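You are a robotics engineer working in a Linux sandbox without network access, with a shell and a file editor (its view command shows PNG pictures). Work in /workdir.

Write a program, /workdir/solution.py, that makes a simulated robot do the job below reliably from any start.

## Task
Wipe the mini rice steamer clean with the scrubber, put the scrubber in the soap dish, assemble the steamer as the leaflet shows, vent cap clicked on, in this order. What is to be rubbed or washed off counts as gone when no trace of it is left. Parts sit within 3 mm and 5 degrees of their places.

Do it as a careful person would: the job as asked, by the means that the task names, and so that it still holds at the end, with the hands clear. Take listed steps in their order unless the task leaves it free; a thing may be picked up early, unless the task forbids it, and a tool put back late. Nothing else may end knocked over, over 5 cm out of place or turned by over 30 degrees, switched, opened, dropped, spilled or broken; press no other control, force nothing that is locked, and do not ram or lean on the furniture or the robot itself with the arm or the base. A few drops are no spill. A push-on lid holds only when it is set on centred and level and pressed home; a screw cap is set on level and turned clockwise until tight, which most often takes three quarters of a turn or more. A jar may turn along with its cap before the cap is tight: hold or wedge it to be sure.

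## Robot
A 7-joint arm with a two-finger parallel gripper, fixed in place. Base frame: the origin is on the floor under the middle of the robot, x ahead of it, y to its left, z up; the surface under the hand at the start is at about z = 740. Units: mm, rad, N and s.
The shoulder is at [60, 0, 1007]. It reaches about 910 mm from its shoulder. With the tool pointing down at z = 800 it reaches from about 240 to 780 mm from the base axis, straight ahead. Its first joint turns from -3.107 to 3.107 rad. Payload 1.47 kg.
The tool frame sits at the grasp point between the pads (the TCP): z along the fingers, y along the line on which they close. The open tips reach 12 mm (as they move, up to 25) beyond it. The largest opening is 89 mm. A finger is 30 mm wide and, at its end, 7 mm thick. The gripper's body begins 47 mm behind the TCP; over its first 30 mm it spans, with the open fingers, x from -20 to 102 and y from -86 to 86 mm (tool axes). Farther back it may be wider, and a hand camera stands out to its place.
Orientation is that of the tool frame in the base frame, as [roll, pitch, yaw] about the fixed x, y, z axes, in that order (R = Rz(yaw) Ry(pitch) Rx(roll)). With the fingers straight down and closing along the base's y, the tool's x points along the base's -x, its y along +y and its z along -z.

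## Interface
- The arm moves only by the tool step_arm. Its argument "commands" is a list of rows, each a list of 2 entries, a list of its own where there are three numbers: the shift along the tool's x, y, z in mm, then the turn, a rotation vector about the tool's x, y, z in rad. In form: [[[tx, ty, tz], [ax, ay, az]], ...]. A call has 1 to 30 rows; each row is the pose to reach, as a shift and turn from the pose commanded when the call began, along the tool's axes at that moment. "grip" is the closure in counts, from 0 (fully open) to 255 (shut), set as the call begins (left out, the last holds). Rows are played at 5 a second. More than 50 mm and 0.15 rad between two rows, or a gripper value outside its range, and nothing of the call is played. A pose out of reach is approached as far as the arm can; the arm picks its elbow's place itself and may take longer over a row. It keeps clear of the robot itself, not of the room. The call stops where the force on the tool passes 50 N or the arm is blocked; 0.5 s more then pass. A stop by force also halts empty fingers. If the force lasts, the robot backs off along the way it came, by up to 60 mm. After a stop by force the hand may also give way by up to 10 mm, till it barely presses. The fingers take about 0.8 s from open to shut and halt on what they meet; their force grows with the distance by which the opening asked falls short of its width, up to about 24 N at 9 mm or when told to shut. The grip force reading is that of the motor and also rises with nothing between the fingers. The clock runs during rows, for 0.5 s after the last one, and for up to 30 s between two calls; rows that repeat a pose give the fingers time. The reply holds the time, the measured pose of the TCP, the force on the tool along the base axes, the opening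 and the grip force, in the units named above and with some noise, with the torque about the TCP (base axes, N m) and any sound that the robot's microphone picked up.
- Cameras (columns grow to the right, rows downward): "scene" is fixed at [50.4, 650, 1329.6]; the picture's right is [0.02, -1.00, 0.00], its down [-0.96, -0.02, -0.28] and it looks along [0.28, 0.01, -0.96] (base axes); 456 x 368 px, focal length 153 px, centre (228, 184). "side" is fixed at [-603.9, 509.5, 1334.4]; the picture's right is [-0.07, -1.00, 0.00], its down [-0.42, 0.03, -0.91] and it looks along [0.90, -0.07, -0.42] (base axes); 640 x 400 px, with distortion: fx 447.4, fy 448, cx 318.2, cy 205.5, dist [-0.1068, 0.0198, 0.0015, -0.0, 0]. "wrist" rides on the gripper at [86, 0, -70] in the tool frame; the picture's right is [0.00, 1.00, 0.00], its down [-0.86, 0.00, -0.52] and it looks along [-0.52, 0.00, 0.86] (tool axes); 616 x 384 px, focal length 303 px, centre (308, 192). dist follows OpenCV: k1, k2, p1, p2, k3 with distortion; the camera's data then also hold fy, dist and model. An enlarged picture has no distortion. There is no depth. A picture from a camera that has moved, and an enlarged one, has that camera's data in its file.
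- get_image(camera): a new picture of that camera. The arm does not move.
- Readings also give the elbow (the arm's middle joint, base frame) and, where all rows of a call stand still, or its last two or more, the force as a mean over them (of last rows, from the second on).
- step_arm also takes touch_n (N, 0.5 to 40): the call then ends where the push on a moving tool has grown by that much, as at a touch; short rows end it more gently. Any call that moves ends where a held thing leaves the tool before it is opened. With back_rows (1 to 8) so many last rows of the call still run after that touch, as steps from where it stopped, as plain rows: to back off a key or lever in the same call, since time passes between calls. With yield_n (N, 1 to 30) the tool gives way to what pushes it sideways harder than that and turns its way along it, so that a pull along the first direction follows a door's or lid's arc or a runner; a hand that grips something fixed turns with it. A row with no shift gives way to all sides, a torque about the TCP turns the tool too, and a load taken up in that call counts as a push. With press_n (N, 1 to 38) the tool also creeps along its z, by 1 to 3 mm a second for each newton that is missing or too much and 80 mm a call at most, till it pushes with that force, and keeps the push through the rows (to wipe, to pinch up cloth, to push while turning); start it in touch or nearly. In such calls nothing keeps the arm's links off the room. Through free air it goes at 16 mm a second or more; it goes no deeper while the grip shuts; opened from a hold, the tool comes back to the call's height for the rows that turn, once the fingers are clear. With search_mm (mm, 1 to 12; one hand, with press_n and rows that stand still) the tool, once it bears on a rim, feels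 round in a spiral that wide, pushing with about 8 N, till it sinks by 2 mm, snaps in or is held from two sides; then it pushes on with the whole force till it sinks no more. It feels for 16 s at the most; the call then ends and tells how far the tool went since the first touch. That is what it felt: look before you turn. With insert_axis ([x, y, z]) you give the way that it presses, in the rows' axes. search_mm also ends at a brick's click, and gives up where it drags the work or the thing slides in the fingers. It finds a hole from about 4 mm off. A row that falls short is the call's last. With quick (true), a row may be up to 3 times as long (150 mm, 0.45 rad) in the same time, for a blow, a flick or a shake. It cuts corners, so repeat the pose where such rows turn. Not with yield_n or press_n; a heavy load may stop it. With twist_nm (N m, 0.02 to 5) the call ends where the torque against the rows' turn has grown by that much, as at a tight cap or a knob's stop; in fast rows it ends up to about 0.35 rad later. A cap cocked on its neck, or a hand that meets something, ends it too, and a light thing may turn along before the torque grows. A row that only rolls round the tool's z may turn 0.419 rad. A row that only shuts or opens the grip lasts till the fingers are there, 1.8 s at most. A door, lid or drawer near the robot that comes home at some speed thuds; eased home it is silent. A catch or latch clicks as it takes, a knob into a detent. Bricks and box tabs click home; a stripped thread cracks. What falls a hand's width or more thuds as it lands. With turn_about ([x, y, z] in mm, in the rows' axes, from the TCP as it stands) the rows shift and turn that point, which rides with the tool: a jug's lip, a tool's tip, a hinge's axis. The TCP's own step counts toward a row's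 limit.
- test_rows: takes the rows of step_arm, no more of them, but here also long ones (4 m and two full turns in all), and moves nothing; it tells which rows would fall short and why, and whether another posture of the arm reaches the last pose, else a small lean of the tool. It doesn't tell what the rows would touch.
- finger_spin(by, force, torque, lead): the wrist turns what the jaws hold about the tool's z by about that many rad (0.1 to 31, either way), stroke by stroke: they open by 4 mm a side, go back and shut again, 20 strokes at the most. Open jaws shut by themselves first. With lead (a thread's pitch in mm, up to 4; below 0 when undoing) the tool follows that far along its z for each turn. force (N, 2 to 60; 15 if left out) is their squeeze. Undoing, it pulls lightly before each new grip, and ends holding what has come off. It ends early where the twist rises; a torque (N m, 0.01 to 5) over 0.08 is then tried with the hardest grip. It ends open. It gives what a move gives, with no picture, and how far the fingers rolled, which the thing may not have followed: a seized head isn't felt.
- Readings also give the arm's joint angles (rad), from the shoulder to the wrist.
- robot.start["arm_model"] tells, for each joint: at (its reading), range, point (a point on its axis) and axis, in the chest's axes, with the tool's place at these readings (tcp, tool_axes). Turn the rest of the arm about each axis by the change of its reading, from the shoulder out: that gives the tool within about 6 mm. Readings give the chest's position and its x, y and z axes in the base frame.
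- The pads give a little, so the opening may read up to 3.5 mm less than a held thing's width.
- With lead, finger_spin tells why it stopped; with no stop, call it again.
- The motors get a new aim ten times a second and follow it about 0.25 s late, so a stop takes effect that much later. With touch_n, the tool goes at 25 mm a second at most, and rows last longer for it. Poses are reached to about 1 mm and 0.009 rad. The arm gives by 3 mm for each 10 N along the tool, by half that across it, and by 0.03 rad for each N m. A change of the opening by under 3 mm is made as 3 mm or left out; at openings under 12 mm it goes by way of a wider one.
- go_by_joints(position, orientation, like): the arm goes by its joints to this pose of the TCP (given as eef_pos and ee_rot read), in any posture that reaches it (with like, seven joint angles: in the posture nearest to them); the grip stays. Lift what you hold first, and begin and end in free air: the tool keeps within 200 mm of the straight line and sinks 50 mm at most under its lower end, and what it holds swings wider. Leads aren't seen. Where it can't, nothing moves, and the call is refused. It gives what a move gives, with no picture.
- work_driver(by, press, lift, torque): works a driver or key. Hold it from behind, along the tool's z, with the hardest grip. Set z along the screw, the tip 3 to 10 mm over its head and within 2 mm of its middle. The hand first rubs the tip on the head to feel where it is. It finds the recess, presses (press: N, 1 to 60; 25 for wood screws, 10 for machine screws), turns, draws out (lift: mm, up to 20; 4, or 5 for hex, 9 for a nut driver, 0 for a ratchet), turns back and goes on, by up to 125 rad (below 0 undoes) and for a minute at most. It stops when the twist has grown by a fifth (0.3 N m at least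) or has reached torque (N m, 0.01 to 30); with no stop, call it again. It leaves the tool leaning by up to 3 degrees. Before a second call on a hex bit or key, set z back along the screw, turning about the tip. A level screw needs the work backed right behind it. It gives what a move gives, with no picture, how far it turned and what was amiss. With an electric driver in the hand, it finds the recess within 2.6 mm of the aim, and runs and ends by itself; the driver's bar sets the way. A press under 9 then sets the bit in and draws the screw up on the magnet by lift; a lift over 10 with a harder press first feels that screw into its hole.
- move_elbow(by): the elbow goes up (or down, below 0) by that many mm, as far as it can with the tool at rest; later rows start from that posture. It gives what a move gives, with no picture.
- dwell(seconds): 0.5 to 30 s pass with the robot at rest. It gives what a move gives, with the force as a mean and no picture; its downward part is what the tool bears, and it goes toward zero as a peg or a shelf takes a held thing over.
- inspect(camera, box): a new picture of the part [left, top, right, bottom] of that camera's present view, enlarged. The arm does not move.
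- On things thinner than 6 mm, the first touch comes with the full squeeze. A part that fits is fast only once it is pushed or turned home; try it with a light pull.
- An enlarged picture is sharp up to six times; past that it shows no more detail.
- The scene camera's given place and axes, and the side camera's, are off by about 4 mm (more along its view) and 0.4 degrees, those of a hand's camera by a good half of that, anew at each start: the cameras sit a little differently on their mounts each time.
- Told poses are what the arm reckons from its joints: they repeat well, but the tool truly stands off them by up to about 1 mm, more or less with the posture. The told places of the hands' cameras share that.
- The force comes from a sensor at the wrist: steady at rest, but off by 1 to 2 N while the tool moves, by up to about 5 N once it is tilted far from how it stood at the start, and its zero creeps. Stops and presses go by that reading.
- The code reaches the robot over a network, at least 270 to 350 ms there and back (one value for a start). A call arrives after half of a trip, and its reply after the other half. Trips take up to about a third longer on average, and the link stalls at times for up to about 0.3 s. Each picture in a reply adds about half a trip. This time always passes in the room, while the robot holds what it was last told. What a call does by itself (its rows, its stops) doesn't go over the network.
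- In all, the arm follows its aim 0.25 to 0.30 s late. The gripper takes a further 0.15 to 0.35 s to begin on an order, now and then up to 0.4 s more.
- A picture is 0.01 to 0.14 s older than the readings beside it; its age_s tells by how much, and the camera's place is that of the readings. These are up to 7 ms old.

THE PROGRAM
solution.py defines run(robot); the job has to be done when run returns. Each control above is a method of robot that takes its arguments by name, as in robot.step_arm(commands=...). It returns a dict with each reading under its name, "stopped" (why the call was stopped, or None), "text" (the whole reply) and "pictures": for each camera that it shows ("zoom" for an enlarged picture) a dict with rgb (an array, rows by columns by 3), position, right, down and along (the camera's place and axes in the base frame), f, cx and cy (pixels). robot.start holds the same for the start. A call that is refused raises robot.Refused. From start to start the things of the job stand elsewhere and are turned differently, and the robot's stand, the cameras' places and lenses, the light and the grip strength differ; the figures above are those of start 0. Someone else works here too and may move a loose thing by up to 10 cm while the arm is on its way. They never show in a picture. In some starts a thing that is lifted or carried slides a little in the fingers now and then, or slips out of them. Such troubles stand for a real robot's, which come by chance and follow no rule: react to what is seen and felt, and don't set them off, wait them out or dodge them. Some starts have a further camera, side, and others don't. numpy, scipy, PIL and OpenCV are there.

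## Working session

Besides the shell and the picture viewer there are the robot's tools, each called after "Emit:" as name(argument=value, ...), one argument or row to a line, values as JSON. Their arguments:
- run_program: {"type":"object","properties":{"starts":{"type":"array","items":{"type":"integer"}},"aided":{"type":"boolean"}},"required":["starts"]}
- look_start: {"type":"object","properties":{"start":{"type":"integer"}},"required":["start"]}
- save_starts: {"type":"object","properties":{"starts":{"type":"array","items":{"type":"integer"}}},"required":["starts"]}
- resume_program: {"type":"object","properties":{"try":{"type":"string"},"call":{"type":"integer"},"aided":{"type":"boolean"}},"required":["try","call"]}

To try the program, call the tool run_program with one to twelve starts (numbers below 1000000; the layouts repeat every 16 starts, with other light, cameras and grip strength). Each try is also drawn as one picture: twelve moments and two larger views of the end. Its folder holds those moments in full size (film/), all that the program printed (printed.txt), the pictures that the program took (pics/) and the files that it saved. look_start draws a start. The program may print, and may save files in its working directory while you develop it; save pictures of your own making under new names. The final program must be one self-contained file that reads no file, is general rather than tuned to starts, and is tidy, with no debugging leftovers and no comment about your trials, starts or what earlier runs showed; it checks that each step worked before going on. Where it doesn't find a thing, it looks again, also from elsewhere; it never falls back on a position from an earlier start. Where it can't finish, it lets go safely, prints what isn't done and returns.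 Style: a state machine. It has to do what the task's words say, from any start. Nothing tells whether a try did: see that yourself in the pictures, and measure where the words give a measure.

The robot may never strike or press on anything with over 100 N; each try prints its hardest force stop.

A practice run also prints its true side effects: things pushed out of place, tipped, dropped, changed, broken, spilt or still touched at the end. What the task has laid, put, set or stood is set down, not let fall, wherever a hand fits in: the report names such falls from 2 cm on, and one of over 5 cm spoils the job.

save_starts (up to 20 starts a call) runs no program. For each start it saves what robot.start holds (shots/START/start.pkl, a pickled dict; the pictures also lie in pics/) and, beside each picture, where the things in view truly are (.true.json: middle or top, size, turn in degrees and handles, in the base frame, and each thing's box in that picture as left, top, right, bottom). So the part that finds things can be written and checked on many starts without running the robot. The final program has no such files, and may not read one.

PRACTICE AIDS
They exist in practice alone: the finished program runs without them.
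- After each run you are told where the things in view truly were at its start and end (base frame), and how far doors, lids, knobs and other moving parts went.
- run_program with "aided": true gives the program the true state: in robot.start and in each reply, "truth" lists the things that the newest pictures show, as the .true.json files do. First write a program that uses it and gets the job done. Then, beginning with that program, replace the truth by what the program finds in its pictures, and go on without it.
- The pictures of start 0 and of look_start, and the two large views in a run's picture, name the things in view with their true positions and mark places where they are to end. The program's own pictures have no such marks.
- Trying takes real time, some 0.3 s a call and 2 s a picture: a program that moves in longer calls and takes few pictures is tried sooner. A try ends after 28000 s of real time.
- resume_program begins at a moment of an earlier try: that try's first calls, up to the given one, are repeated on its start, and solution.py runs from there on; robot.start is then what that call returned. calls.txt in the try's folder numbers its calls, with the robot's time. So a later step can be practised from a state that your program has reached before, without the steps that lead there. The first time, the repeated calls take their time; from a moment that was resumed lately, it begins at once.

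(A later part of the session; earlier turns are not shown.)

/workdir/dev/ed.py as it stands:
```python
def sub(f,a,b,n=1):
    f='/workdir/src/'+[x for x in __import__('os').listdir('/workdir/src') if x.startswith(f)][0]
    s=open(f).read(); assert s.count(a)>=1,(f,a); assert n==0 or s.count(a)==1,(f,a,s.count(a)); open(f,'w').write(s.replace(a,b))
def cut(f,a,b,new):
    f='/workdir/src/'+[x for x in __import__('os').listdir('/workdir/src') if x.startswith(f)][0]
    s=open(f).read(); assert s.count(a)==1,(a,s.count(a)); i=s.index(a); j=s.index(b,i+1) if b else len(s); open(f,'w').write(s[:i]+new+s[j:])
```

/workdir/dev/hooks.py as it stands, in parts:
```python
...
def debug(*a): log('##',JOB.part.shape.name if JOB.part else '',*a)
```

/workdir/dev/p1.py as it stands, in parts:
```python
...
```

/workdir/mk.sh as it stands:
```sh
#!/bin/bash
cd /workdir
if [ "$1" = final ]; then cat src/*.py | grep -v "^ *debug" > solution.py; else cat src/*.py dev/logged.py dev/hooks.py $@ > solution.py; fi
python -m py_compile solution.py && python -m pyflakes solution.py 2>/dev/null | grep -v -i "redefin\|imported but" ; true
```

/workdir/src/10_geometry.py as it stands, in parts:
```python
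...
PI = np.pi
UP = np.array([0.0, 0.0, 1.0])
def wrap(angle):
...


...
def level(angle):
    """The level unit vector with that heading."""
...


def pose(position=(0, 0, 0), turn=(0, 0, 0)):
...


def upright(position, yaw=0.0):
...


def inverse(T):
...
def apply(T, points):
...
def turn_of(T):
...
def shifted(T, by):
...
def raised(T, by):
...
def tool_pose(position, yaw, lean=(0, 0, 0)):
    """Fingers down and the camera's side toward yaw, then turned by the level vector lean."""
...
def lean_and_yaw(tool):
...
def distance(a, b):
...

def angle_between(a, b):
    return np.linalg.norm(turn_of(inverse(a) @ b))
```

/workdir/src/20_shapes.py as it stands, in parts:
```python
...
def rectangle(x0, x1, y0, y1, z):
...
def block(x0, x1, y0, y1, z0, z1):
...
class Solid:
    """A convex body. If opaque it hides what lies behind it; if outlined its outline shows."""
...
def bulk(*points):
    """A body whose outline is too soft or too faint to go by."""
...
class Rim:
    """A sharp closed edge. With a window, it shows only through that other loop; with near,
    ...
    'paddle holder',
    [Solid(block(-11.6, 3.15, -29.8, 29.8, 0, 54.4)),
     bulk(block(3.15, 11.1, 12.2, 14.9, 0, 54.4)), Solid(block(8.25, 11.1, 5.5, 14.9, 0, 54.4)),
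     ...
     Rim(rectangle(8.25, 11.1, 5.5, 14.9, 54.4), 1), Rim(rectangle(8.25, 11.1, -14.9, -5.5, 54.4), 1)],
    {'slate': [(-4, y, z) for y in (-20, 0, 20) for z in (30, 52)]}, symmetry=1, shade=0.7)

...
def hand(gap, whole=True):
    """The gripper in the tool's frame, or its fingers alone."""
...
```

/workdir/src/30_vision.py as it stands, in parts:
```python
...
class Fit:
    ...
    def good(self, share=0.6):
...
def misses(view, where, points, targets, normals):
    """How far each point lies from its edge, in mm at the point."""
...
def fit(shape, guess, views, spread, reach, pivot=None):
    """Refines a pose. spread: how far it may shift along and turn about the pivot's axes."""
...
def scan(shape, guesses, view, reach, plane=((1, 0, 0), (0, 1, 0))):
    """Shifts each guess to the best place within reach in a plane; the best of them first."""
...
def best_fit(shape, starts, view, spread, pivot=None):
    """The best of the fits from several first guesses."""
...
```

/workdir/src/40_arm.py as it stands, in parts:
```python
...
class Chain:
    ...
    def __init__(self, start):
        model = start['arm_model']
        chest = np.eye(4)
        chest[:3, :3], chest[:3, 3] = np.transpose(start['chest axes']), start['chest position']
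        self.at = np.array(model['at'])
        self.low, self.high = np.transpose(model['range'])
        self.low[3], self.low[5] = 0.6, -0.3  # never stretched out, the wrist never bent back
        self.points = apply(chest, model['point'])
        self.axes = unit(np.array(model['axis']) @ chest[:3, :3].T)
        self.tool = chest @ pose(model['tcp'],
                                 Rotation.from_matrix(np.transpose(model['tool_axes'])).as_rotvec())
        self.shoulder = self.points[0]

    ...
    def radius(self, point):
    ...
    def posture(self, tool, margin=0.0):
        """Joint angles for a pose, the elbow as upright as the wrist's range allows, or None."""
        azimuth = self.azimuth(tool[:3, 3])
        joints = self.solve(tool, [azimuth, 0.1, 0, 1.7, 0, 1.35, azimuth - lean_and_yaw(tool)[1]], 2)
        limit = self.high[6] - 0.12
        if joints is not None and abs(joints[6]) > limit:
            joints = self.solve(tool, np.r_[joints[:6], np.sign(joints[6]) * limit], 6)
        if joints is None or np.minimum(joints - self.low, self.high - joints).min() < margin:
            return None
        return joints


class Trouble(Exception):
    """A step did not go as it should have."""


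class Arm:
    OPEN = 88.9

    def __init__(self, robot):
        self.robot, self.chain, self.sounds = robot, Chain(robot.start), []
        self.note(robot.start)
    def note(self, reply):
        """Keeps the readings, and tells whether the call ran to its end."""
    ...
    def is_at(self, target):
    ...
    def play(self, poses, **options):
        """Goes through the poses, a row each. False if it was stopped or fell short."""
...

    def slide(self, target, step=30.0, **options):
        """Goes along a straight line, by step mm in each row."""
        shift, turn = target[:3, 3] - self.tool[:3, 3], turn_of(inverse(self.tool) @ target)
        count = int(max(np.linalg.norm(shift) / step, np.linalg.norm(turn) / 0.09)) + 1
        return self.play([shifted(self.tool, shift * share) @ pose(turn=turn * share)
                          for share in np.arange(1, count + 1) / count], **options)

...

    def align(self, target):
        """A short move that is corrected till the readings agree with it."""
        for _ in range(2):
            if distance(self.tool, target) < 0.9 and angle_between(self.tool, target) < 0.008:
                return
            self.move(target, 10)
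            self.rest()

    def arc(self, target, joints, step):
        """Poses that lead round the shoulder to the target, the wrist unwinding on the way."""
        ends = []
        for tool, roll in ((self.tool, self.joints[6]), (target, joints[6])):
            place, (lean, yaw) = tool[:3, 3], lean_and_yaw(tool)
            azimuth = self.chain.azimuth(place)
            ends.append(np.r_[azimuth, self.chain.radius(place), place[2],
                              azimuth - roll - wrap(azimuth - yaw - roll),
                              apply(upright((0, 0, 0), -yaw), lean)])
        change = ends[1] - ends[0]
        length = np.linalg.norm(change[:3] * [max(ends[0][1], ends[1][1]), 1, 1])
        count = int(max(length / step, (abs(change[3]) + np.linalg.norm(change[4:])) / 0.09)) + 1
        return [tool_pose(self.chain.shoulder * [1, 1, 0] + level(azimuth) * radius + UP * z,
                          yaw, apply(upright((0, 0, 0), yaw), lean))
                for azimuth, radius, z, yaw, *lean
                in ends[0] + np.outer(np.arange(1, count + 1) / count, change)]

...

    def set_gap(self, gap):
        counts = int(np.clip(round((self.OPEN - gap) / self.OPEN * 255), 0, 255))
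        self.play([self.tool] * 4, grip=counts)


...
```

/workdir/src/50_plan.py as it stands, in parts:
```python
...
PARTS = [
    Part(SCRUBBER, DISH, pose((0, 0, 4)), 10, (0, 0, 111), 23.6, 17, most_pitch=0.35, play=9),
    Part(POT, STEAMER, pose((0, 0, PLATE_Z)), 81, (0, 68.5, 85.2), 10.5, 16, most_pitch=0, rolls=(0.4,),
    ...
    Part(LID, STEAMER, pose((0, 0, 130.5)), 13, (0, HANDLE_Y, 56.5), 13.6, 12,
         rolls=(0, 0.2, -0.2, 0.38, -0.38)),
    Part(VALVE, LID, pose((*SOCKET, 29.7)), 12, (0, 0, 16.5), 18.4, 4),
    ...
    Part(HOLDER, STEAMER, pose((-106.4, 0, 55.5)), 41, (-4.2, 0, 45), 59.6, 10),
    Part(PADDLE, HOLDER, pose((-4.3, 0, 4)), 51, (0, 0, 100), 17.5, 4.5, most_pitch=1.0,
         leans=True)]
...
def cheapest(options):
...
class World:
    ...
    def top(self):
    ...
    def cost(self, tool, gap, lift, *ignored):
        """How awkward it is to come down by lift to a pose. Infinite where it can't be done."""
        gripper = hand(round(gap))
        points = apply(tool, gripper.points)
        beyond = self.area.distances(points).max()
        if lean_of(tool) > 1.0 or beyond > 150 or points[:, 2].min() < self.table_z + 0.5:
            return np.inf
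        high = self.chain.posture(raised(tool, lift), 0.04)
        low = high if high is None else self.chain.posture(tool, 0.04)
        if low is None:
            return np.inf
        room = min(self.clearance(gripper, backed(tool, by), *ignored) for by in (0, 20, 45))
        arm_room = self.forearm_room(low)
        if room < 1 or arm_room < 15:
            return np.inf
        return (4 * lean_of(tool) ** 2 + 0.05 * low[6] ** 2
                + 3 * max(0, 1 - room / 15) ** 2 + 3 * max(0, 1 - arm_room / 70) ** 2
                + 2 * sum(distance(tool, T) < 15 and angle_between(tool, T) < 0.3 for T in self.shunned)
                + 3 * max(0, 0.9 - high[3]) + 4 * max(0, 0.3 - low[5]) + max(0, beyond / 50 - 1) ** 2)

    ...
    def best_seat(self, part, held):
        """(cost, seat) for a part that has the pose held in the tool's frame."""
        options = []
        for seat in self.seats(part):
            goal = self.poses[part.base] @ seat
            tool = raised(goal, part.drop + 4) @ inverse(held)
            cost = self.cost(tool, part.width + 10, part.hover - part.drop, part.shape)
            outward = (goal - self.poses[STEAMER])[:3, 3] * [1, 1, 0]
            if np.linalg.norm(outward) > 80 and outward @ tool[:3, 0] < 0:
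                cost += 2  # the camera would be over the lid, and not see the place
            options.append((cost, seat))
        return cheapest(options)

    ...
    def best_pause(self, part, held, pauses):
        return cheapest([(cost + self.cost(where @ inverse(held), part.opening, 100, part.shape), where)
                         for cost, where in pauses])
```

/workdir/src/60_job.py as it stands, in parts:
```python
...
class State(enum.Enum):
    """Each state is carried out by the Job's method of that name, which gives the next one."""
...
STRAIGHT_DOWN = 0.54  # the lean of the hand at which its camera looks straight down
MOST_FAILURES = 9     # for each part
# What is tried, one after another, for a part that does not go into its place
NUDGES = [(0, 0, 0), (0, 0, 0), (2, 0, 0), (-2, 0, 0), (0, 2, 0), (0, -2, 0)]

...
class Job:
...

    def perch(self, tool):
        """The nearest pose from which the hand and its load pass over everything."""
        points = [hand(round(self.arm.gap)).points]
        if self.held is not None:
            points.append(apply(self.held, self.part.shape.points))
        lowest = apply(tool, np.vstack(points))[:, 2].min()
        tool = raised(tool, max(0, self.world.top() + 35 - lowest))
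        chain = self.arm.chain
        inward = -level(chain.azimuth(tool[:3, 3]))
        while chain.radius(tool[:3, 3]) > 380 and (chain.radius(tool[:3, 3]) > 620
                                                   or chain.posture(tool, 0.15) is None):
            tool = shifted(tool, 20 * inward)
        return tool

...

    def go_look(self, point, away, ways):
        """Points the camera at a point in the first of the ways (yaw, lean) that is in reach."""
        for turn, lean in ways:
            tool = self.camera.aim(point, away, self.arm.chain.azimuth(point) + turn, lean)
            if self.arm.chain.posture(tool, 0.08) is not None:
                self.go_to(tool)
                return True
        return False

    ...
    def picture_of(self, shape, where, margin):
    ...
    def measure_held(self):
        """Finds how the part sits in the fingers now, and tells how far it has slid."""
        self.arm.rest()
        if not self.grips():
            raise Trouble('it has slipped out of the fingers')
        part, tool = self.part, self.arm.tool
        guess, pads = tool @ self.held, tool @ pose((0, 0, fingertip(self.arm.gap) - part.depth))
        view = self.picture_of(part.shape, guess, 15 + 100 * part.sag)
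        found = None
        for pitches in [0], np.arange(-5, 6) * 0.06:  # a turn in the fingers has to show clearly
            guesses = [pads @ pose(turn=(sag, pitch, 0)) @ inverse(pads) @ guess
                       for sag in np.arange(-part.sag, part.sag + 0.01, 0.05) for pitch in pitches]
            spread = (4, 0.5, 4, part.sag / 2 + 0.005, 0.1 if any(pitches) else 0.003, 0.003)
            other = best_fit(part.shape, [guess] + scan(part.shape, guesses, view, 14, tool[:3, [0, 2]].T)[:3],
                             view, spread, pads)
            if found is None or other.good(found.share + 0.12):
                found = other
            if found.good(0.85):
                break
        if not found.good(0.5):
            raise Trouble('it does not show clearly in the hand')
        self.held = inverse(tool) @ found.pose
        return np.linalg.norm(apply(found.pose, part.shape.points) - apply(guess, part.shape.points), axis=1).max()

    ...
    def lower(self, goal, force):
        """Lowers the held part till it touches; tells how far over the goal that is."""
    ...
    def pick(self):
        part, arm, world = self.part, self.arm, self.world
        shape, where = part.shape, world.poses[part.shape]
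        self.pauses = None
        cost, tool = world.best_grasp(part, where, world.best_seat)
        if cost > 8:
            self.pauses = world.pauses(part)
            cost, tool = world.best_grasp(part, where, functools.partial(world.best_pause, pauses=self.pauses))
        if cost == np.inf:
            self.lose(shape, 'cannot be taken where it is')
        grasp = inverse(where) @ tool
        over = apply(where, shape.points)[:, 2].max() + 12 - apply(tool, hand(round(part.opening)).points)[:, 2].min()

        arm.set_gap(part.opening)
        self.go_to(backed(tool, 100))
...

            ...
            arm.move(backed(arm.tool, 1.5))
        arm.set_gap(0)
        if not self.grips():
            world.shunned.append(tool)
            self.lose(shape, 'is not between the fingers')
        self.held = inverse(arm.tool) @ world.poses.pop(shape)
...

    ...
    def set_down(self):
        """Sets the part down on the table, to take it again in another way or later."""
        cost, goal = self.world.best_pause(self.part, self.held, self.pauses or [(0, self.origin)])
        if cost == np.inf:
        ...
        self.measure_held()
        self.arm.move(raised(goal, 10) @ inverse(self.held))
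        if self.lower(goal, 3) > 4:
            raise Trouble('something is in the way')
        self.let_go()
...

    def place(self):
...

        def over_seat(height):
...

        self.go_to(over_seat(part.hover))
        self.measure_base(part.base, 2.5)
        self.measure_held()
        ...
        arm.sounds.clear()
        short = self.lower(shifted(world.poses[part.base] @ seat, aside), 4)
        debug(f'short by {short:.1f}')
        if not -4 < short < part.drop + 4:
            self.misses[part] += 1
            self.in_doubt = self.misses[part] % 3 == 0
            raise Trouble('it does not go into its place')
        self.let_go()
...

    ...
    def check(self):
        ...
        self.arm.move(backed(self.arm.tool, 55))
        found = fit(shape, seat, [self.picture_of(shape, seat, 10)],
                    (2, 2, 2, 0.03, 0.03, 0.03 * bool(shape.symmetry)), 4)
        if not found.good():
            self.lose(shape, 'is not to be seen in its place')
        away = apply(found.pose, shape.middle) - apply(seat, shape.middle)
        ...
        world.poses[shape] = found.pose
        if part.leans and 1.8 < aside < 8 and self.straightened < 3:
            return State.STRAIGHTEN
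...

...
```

```bash
cd /workdir && cat > /tmp/e.py <<'E'
exec(open('/workdir/dev/ed.py').read())
# shapes
cut('20',"    [Solid(block(-11.6, 3.15","    {'slate'","""    [Solid(block(-11.7, 3.15, -29.8, 29.8, 0.2, 54.9)),
     bulk(block(3.15, 11.1, 12.2, 14.9, 0.2, 54.9)), Solid(block(8.3, 11.1, 5.5, 14.9, 0.2, 54.9)),
     bulk(block(3.15, 11.1, -14.9, -12.2, 0.2, 54.9)), Solid(block(8.3, 11.1, -14.9, -5.5, 0.2, 54.9))],
    [Rim(rectangle(-8.7, 0.4, -27, 27, 54.9), -1), Rim(rectangle(-11.7, 3.15, -29.8, 29.8, 54.9), 1, near=True),
     Rim(rectangle(8.3, 11.1, 5.5, 14.9, 54.9), 1, near=True),
     Rim(rectangle(8.3, 11.1, -14.9, -5.5, 54.9), 1, near=True)],
""")
sub('10','''def angle_between(a, b):
    return np.linalg.norm(turn_of(inverse(a) @ b))
''','''def angle_between(a, b):
    return np.linalg.norm(turn_of(inverse(a) @ b))


def line(start, end, step):
    """Poses that lead straight from one pose to another, step mm apart at most."""
    shift, turn = end[:3, 3] - start[:3, 3], turn_of(inverse(start) @ end)
    count = int(max(np.linalg.norm(shift) / step, np.linalg.norm(turn) / 0.09)) + 1
    return [shifted(start, shift * share) @ pose(turn=turn * share) for share in np.arange(1, count + 1) / count]
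''')
# arm
sub('40',"self.low[3], self.low[5] = 0.6, -0.3","self.low[3], self.low[5] = 0.55, -0.3")
sub('40','''        return joints


class Trouble''','''        return joints

    def drawn_in(self, tool, margin, most):
        """The pose moved toward the robot till it is in reach, by most mm at most."""
        inward = -level(self.azimuth(tool[:3, 3]))
        for by in np.arange(0, min(most, self.radius(tool[:3, 3]) - 300), 4):
            if self.posture(shifted(tool, inward * by), margin) is not None:
                return shifted(tool, inward * by)
        return tool


class Trouble''')
cut('40',"    def slide(self","    def align(",'''    def slide(self, target, step, **options):
        """Goes along a straight line, by step mm in each row."""
        return self.play(line(self.tool, target, step), **options)

    def follow(self, poses):
        """A move through free air. One that begins under load takes a second go."""
        if not self.play(poses) and (self.stopped or not self.slide(poses[-1], 20)):
            raise Trouble(self.stopped or 'the arm fell short')

    def move(self, target, step=30.0):
        self.follow(line(self.tool, target, step))

''')
cut('40',"    def arc(self","    def set_gap(",'''    def arc(self, target, joints, bend):
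        """Poses that lead round the shoulder to the target, bent inward by so many mm.
        The wrist unwinds on the way."""
        ends = []
        for tool, roll in ((self.tool, self.joints[6]), (target, joints[6])):
            place, (lean, yaw) = tool[:3, 3], lean_and_yaw(tool)
            azimuth = self.chain.azimuth(place)
            ends.append(np.r_[azimuth, self.chain.radius(place), place[2],
                              azimuth - roll - wrap(azimuth - yaw - roll),
                              apply(upright((0, 0, 0), -yaw), lean)])
        change = ends[1] - ends[0]
        length = np.linalg.norm(change[:3] * [max(ends[0][1], ends[1][1]), 1, 1]) + PI * bend
        count = int(max(length / 35, (abs(change[3]) + np.linalg.norm(change[4:])) / 0.09)) + 1
        shares = np.arange(1, count + 1) / count
        rows = ends[0] + np.outer(shares, change)
        rows[:, 1] -= bend * np.sin(PI * shares)
        return [tool_pose(self.chain.shoulder * [1, 1, 0] + level(azimuth) * radius + UP * z,
                          yaw, apply(upright((0, 0, 0), yaw), lean))
                for azimuth, radius, z, yaw, *lean in rows]

    def swing_to(self, target):
        """A long move through free air, which ends in about the planned posture."""
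        joints = self.chain.posture(target)
        if joints is None:
            raise Trouble('a pose is out of reach')
        if abs(self.joints[2] * self.joints[1]) > 0.2:
            self.note(self.robot.move_elbow(by=150))
        for bend in 0, 30, 60, 100, 150, 0:
            poses = self.arc(target, joints, bend)
            if all(self.chain.posture(tool, 0.1) is not None for tool in poses[2:-1:3]):
                break
        if self.play(poses) and np.abs(joints - self.joints)[3:].max() < 0.3:
            return
        if not self.stopped:
            with contextlib.suppress(self.robot.Refused):
                self.note(self.robot.go_by_joints(
                    position=target[:3, 3].tolist(), like=joints.tolist(),
                    orientation=Rotation.from_matrix(target[:3, :3]).as_euler('xyz').tolist()))
        if self.stopped or not self.is_at(target):
            raise Trouble(self.stopped or 'the arm fell short')

''')
# plan
sub('50',"most_pitch=0.35, play=9)","most_pitch=0.35, drop=2, play=9)")
sub('50',"rolls=(0, 0.2, -0.2, 0.38, -0.38)),","rolls=(0, 0.2, -0.2, 0.38, -0.38), sag=0.1),")
sub('50',"51, (0, 0, 100), 17.5","51, (0, 0, 95), 17.5")
sub('50',"part.width + 10, part.hover - part.drop, part.shape)","part.width + 10, part.entry + 8 - part.drop, part.shape)")
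sub('50',"+ 3 * max(0, 0.9 - high[3])","+ 5 * max(0, 0.9 - high[3])")
sub('50',"""        return cheapest([(cost + self.cost(where @ inverse(held), part.opening, 100, part.shape), where)
                         for cost, where in pauses])""","""        return cheapest([(cost + self.cost(raised(where, 6) @ inverse(held), part.opening, 60, part.shape), where)
                         for cost, where in pauses])""")
# job
sub('60',"MOST_FAILURES = 9     #","MOST_FAILURES = 14    #")
sub('60',"NUDGES = [(0, 0, 0), (0, 0, 0), (2, 0, 0), (-2, 0, 0), (0, 2, 0), (0, -2, 0)]","NUDGES = [(0, 0, 0), (0, 0, 0), (1.5, 0, 0), (-1.5, 0, 0), (0, 1.5, 0), (0, -1.5, 0)]")
cut('60',"    def perch(self","    def go_look(",'''    def way_up(self, tool):
        """Poses from a given one to one from which the hand and its load pass over everything.
        While they rise, they draw in toward the robot only as far as the reach demands."""
        chain, points, lifted = self.arm.chain, hand(round(self.arm.gap)).points, backed
        if self.held is not None:
            points, lifted = np.vstack([points, apply(self.held, self.part.shape.points)]), raised
        height = self.world.top() + 35 - apply(tool, points)[:, 2].min()
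        way, count = [tool], int(np.ceil(height / 20))
        for _ in range(count):
            way.append(chain.drawn_in(lifted(way[-1], height / count), 0.02, 40))
        end = way[-1][:3, 3]
        perch = shifted(way[-1], level(chain.azimuth(end)) * min(0, 620 - chain.radius(end)))
        perch = chain.drawn_in(perch, 0.15, 300)
        return way + line(way[-1], perch, 30) * bool(distance(way[-1], perch) > 3)

    def rise(self):
        way = self.way_up(self.arm.tool)
        if distance(way[0], way[-1]) > 5:
            self.arm.follow(way[1:])

    def go_to(self, tool):
        if np.linalg.norm((tool - self.arm.tool)[:2, 3]) > 30 or angle_between(tool, self.arm.tool) > 0.25:
            self.rise()
            *way, perch = self.way_up(tool)
            self.arm.swing_to(perch)
            if way:
                self.arm.follow(line(self.arm.tool, way.pop(), 35) + way[::-1])
        if distance(self.arm.tool, tool) > 2 or angle_between(tool, self.arm.tool) > 0.01:
            self.arm.move(tool)

''')
cut('60',"        found = None\n        for pitches","        if not found.good(0.5):\n            raise Trouble('it does not show","""        found = None
        for reach, pitches in (14, [0]), (24, np.arange(-5, 6) * 0.06):
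            guesses = [pads @ pose(turn=(sag, pitch, 0)) @ inverse(pads) @ guess
                       for sag in np.arange(-part.sag, part.sag + 0.01, 0.05) for pitch in pitches]
            guesses = [guess] + scan(part.shape, guesses, view, reach, tool[:3, [0, 2]].T)[:3]
            other = best_fit(part.shape, guesses, view, (4, 0.5, 4, part.sag / 2 + 0.015, 0.03, 0.015), pads)
            if found is None or other.good(found.share + 0.12):
                found = other
            if found.good(0.8):
                break
""")
sub('60',"""        if self.lower(goal, 3) > 4:
            raise Trouble('something is in the way')""","""        if self.lower(goal, 3) > 12:
            raise Trouble('something is in the way')""")
sub('60',"""        self.arm.move(raised(goal, 10) @ inverse(self.held))
        if self.lower""","""        self.arm.move(raised(goal, 15) @ inverse(self.held))
        if self.lower""")
sub('60',"""        if cost == np.inf:
            raise Trouble('there is no free place to set it down')
""","""        if cost == np.inf:
            goal = self.origin
""")
sub('60',"self.held, self.pauses or [(0, self.origin)])","self.held, self.pauses or [])")
sub('60',"""        if cost == np.inf:
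            raise Trouble('its place is out of reach')
""","""        if cost == np.inf:
            self.pauses = [(0, self.origin)]
            raise Trouble('its place is out of reach with this grip')
""")
sub('60',"""        self.go_to(over_seat(part.hover))
""","""        hover = part.hover
        while hover > part.entry + 10 and arm.chain.posture(over_seat(hover), 0.04) is None:
            hover -= 4
        self.go_to(over_seat(hover))
""")
sub('60',"""        short = self.lower(shifted(world.poses[part.base] @ seat, aside), 4)
        debug(f'short by {short:.1f}')
        if not -4 < short < part.drop + 4:
            self.misses[part] += 1
            self.in_doubt = self.misses[part] % 3 == 0
""","""        goal = shifted(world.poses[part.base] @ seat, aside)
        short = self.lower(goal, 4)
        if short < -3.5:  # it has been pushed up between the pads
            self.measure_held()
            short = (arm.tool @ self.held - goal)[2, 3]
            if short > 2:
                short = self.lower(goal, 4)
        debug(f'short by {short:.1f}')
        if not -4.5 < short < part.drop + 4:
            self.misses[part] += 1
            self.in_doubt = self.misses[part] % 4 == 0
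""")
sub('60',"""        found = fit(shape, seat, [self.picture_of(shape, seat, 10)],
                    (2, 2, 2, 0.03, 0.03, 0.03 * bool(shape.symmetry)), 4)
        if not found.good():
""","""        guesses = [seat @ pose(turn=(0, lean, 0)) for lean in ((0, 0.035, -0.035, 0.07, -0.07) if part.leans else (0,))]
        found = best_fit(shape, guesses, self.picture_of(shape, seat, 15),
                         (2, 2, 2, 0.03, 0.03, 0.03 * bool(shape.symmetry)))
        if not found.good():
""")
sub('60',"self.straightened < 3","self.straightened < 8")
sub('60',"""        arm.set_gap(0)
        arm.set_gap(gap)
        return State.CHECK""","""        arm.set_gap(0)
        arm.set_gap(arm.gap + 3.3)  # it comes to rest while it cannot yet tip
        arm.set_gap(gap)
        return State.CHECK""")
E
python /tmp/e.py; grep -n "perch(" src/*; ./mk.sh;  export OMP_NUM_THREADS=1; (timeout 550 python dev/p1.py 0 10 12 > /tmp/p0.txt 2>&1 &  timeout 550 python dev/p1.py 14 3 5 > /tmp/p1.txt 2>&1; wait); cat /tmp/p0.txt /tmp/p1.txt | sed 's/ q[-0-9]*\/[-0-9]*//g; s/ t[01]\b//g; s/ l0//g'
```

```text
0 rubber 0.7/0.6 l18; pot 0.6/2.4 l22; basket 0.0/0.0; g ring 0.0/1.5; lid 0.7/0.6 l18; valve 0.1/1.2 l9; nt cap 0.0/0.4; ip cup 0.1/1.4; holder 0.4/0.8; paddle[inf pause l9] 4.1/1.4 l56 t6
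10 rubber 0.1/0.3 l9; pot 0.6/2.4 l22; basket 0.0/0.0; g ring 0.0/1.5; lid 0.1/0.1 l9; valve 0.0/1.0; nt cap 0.0/0.4; ip cup 0.1/2.0; holder 0.5/1.1; paddle[inf pause] 2.3/3.2 l40 t6
12 rubber 0.1/0.2 l9; pot 0.6/2.4 l22; basket 0.0/0.0; g ring 0.0/1.5; lid 0.1/0.3 l9; valve 0.0/1.0; nt cap 0.0/0.4; ip cup 0.0/1.4; holder 0.4/0.8; paddle[inf pause l9] 3.2/2.1 l48 t6
14 rubber 0.4/0.6 l18; pot 0.6/2.4 l22; basket 0.0/0.0; g ring 0.0/1.5; lid 0.4/0.6 l18; valve 0.0/1.1; nt cap 0.0/0.4; ip cup 0.0/1.4; holder 0.5/0.8; paddle[inf pause] 4.2/1.9 l56 t6
3 rubber 0.3/0.3 l9; pot 0.6/2.4 l22; basket 0.0/0.0; g ring 0.0/1.5; lid 0.1/0.3 l9; valve 0.0/1.1; nt cap 0.0/0.4; ip cup 0.0/1.4; holder 0.3/0.8; paddle[inf pause l9] 3.2/2.1 l48 t6
5 rubber 0.0/0.1; pot 0.6/2.4 l22; basket 0.0/0.0; g ring 0.0/1.5; lid 0.0/0.1; valve 0.0/1.1; nt cap 0.0/0.4; ip cup 0.0/1.4; holder 0.3/0.8; paddle[inf pause] 3.2/2.1 l48 t6
```

```bash
cd /workdir && ls && wc -l src/*.py && cat mk.sh && ls runs | tail -20
```

```text
__pycache__
dev
log.txt
mk.sh
pics
runs
shots
solution.py
src
start0
v
  122 src/10_geometry.py
  238 src/20_shapes.py
  332 src/30_vision.py
  246 src/40_arm.py
  216 src/50_plan.py
  521 src/60_job.py
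 1675 total
#!/bin/bash
cd /workdir
if [ "$1" = final ]; then cat src/*.py | grep -v "^ *debug" > solution.py; else cat src/*.py dev/logged.py dev/hooks.py $@ > solution.py; fi
python -m py_compile solution.py && python -m pyflakes solution.py 2>/dev/null | grep -v -i "redefin\|imported but" ; true
015_start1
015_start3
016_start10
016_start2
016_start4
016_start5
016_start6
016_start7
017_start4
018_start0
018_start10
018_start11
018_start12
018_start13
018_start14
018_start15
018_start7
018_start8
018_start9
019_start11
```

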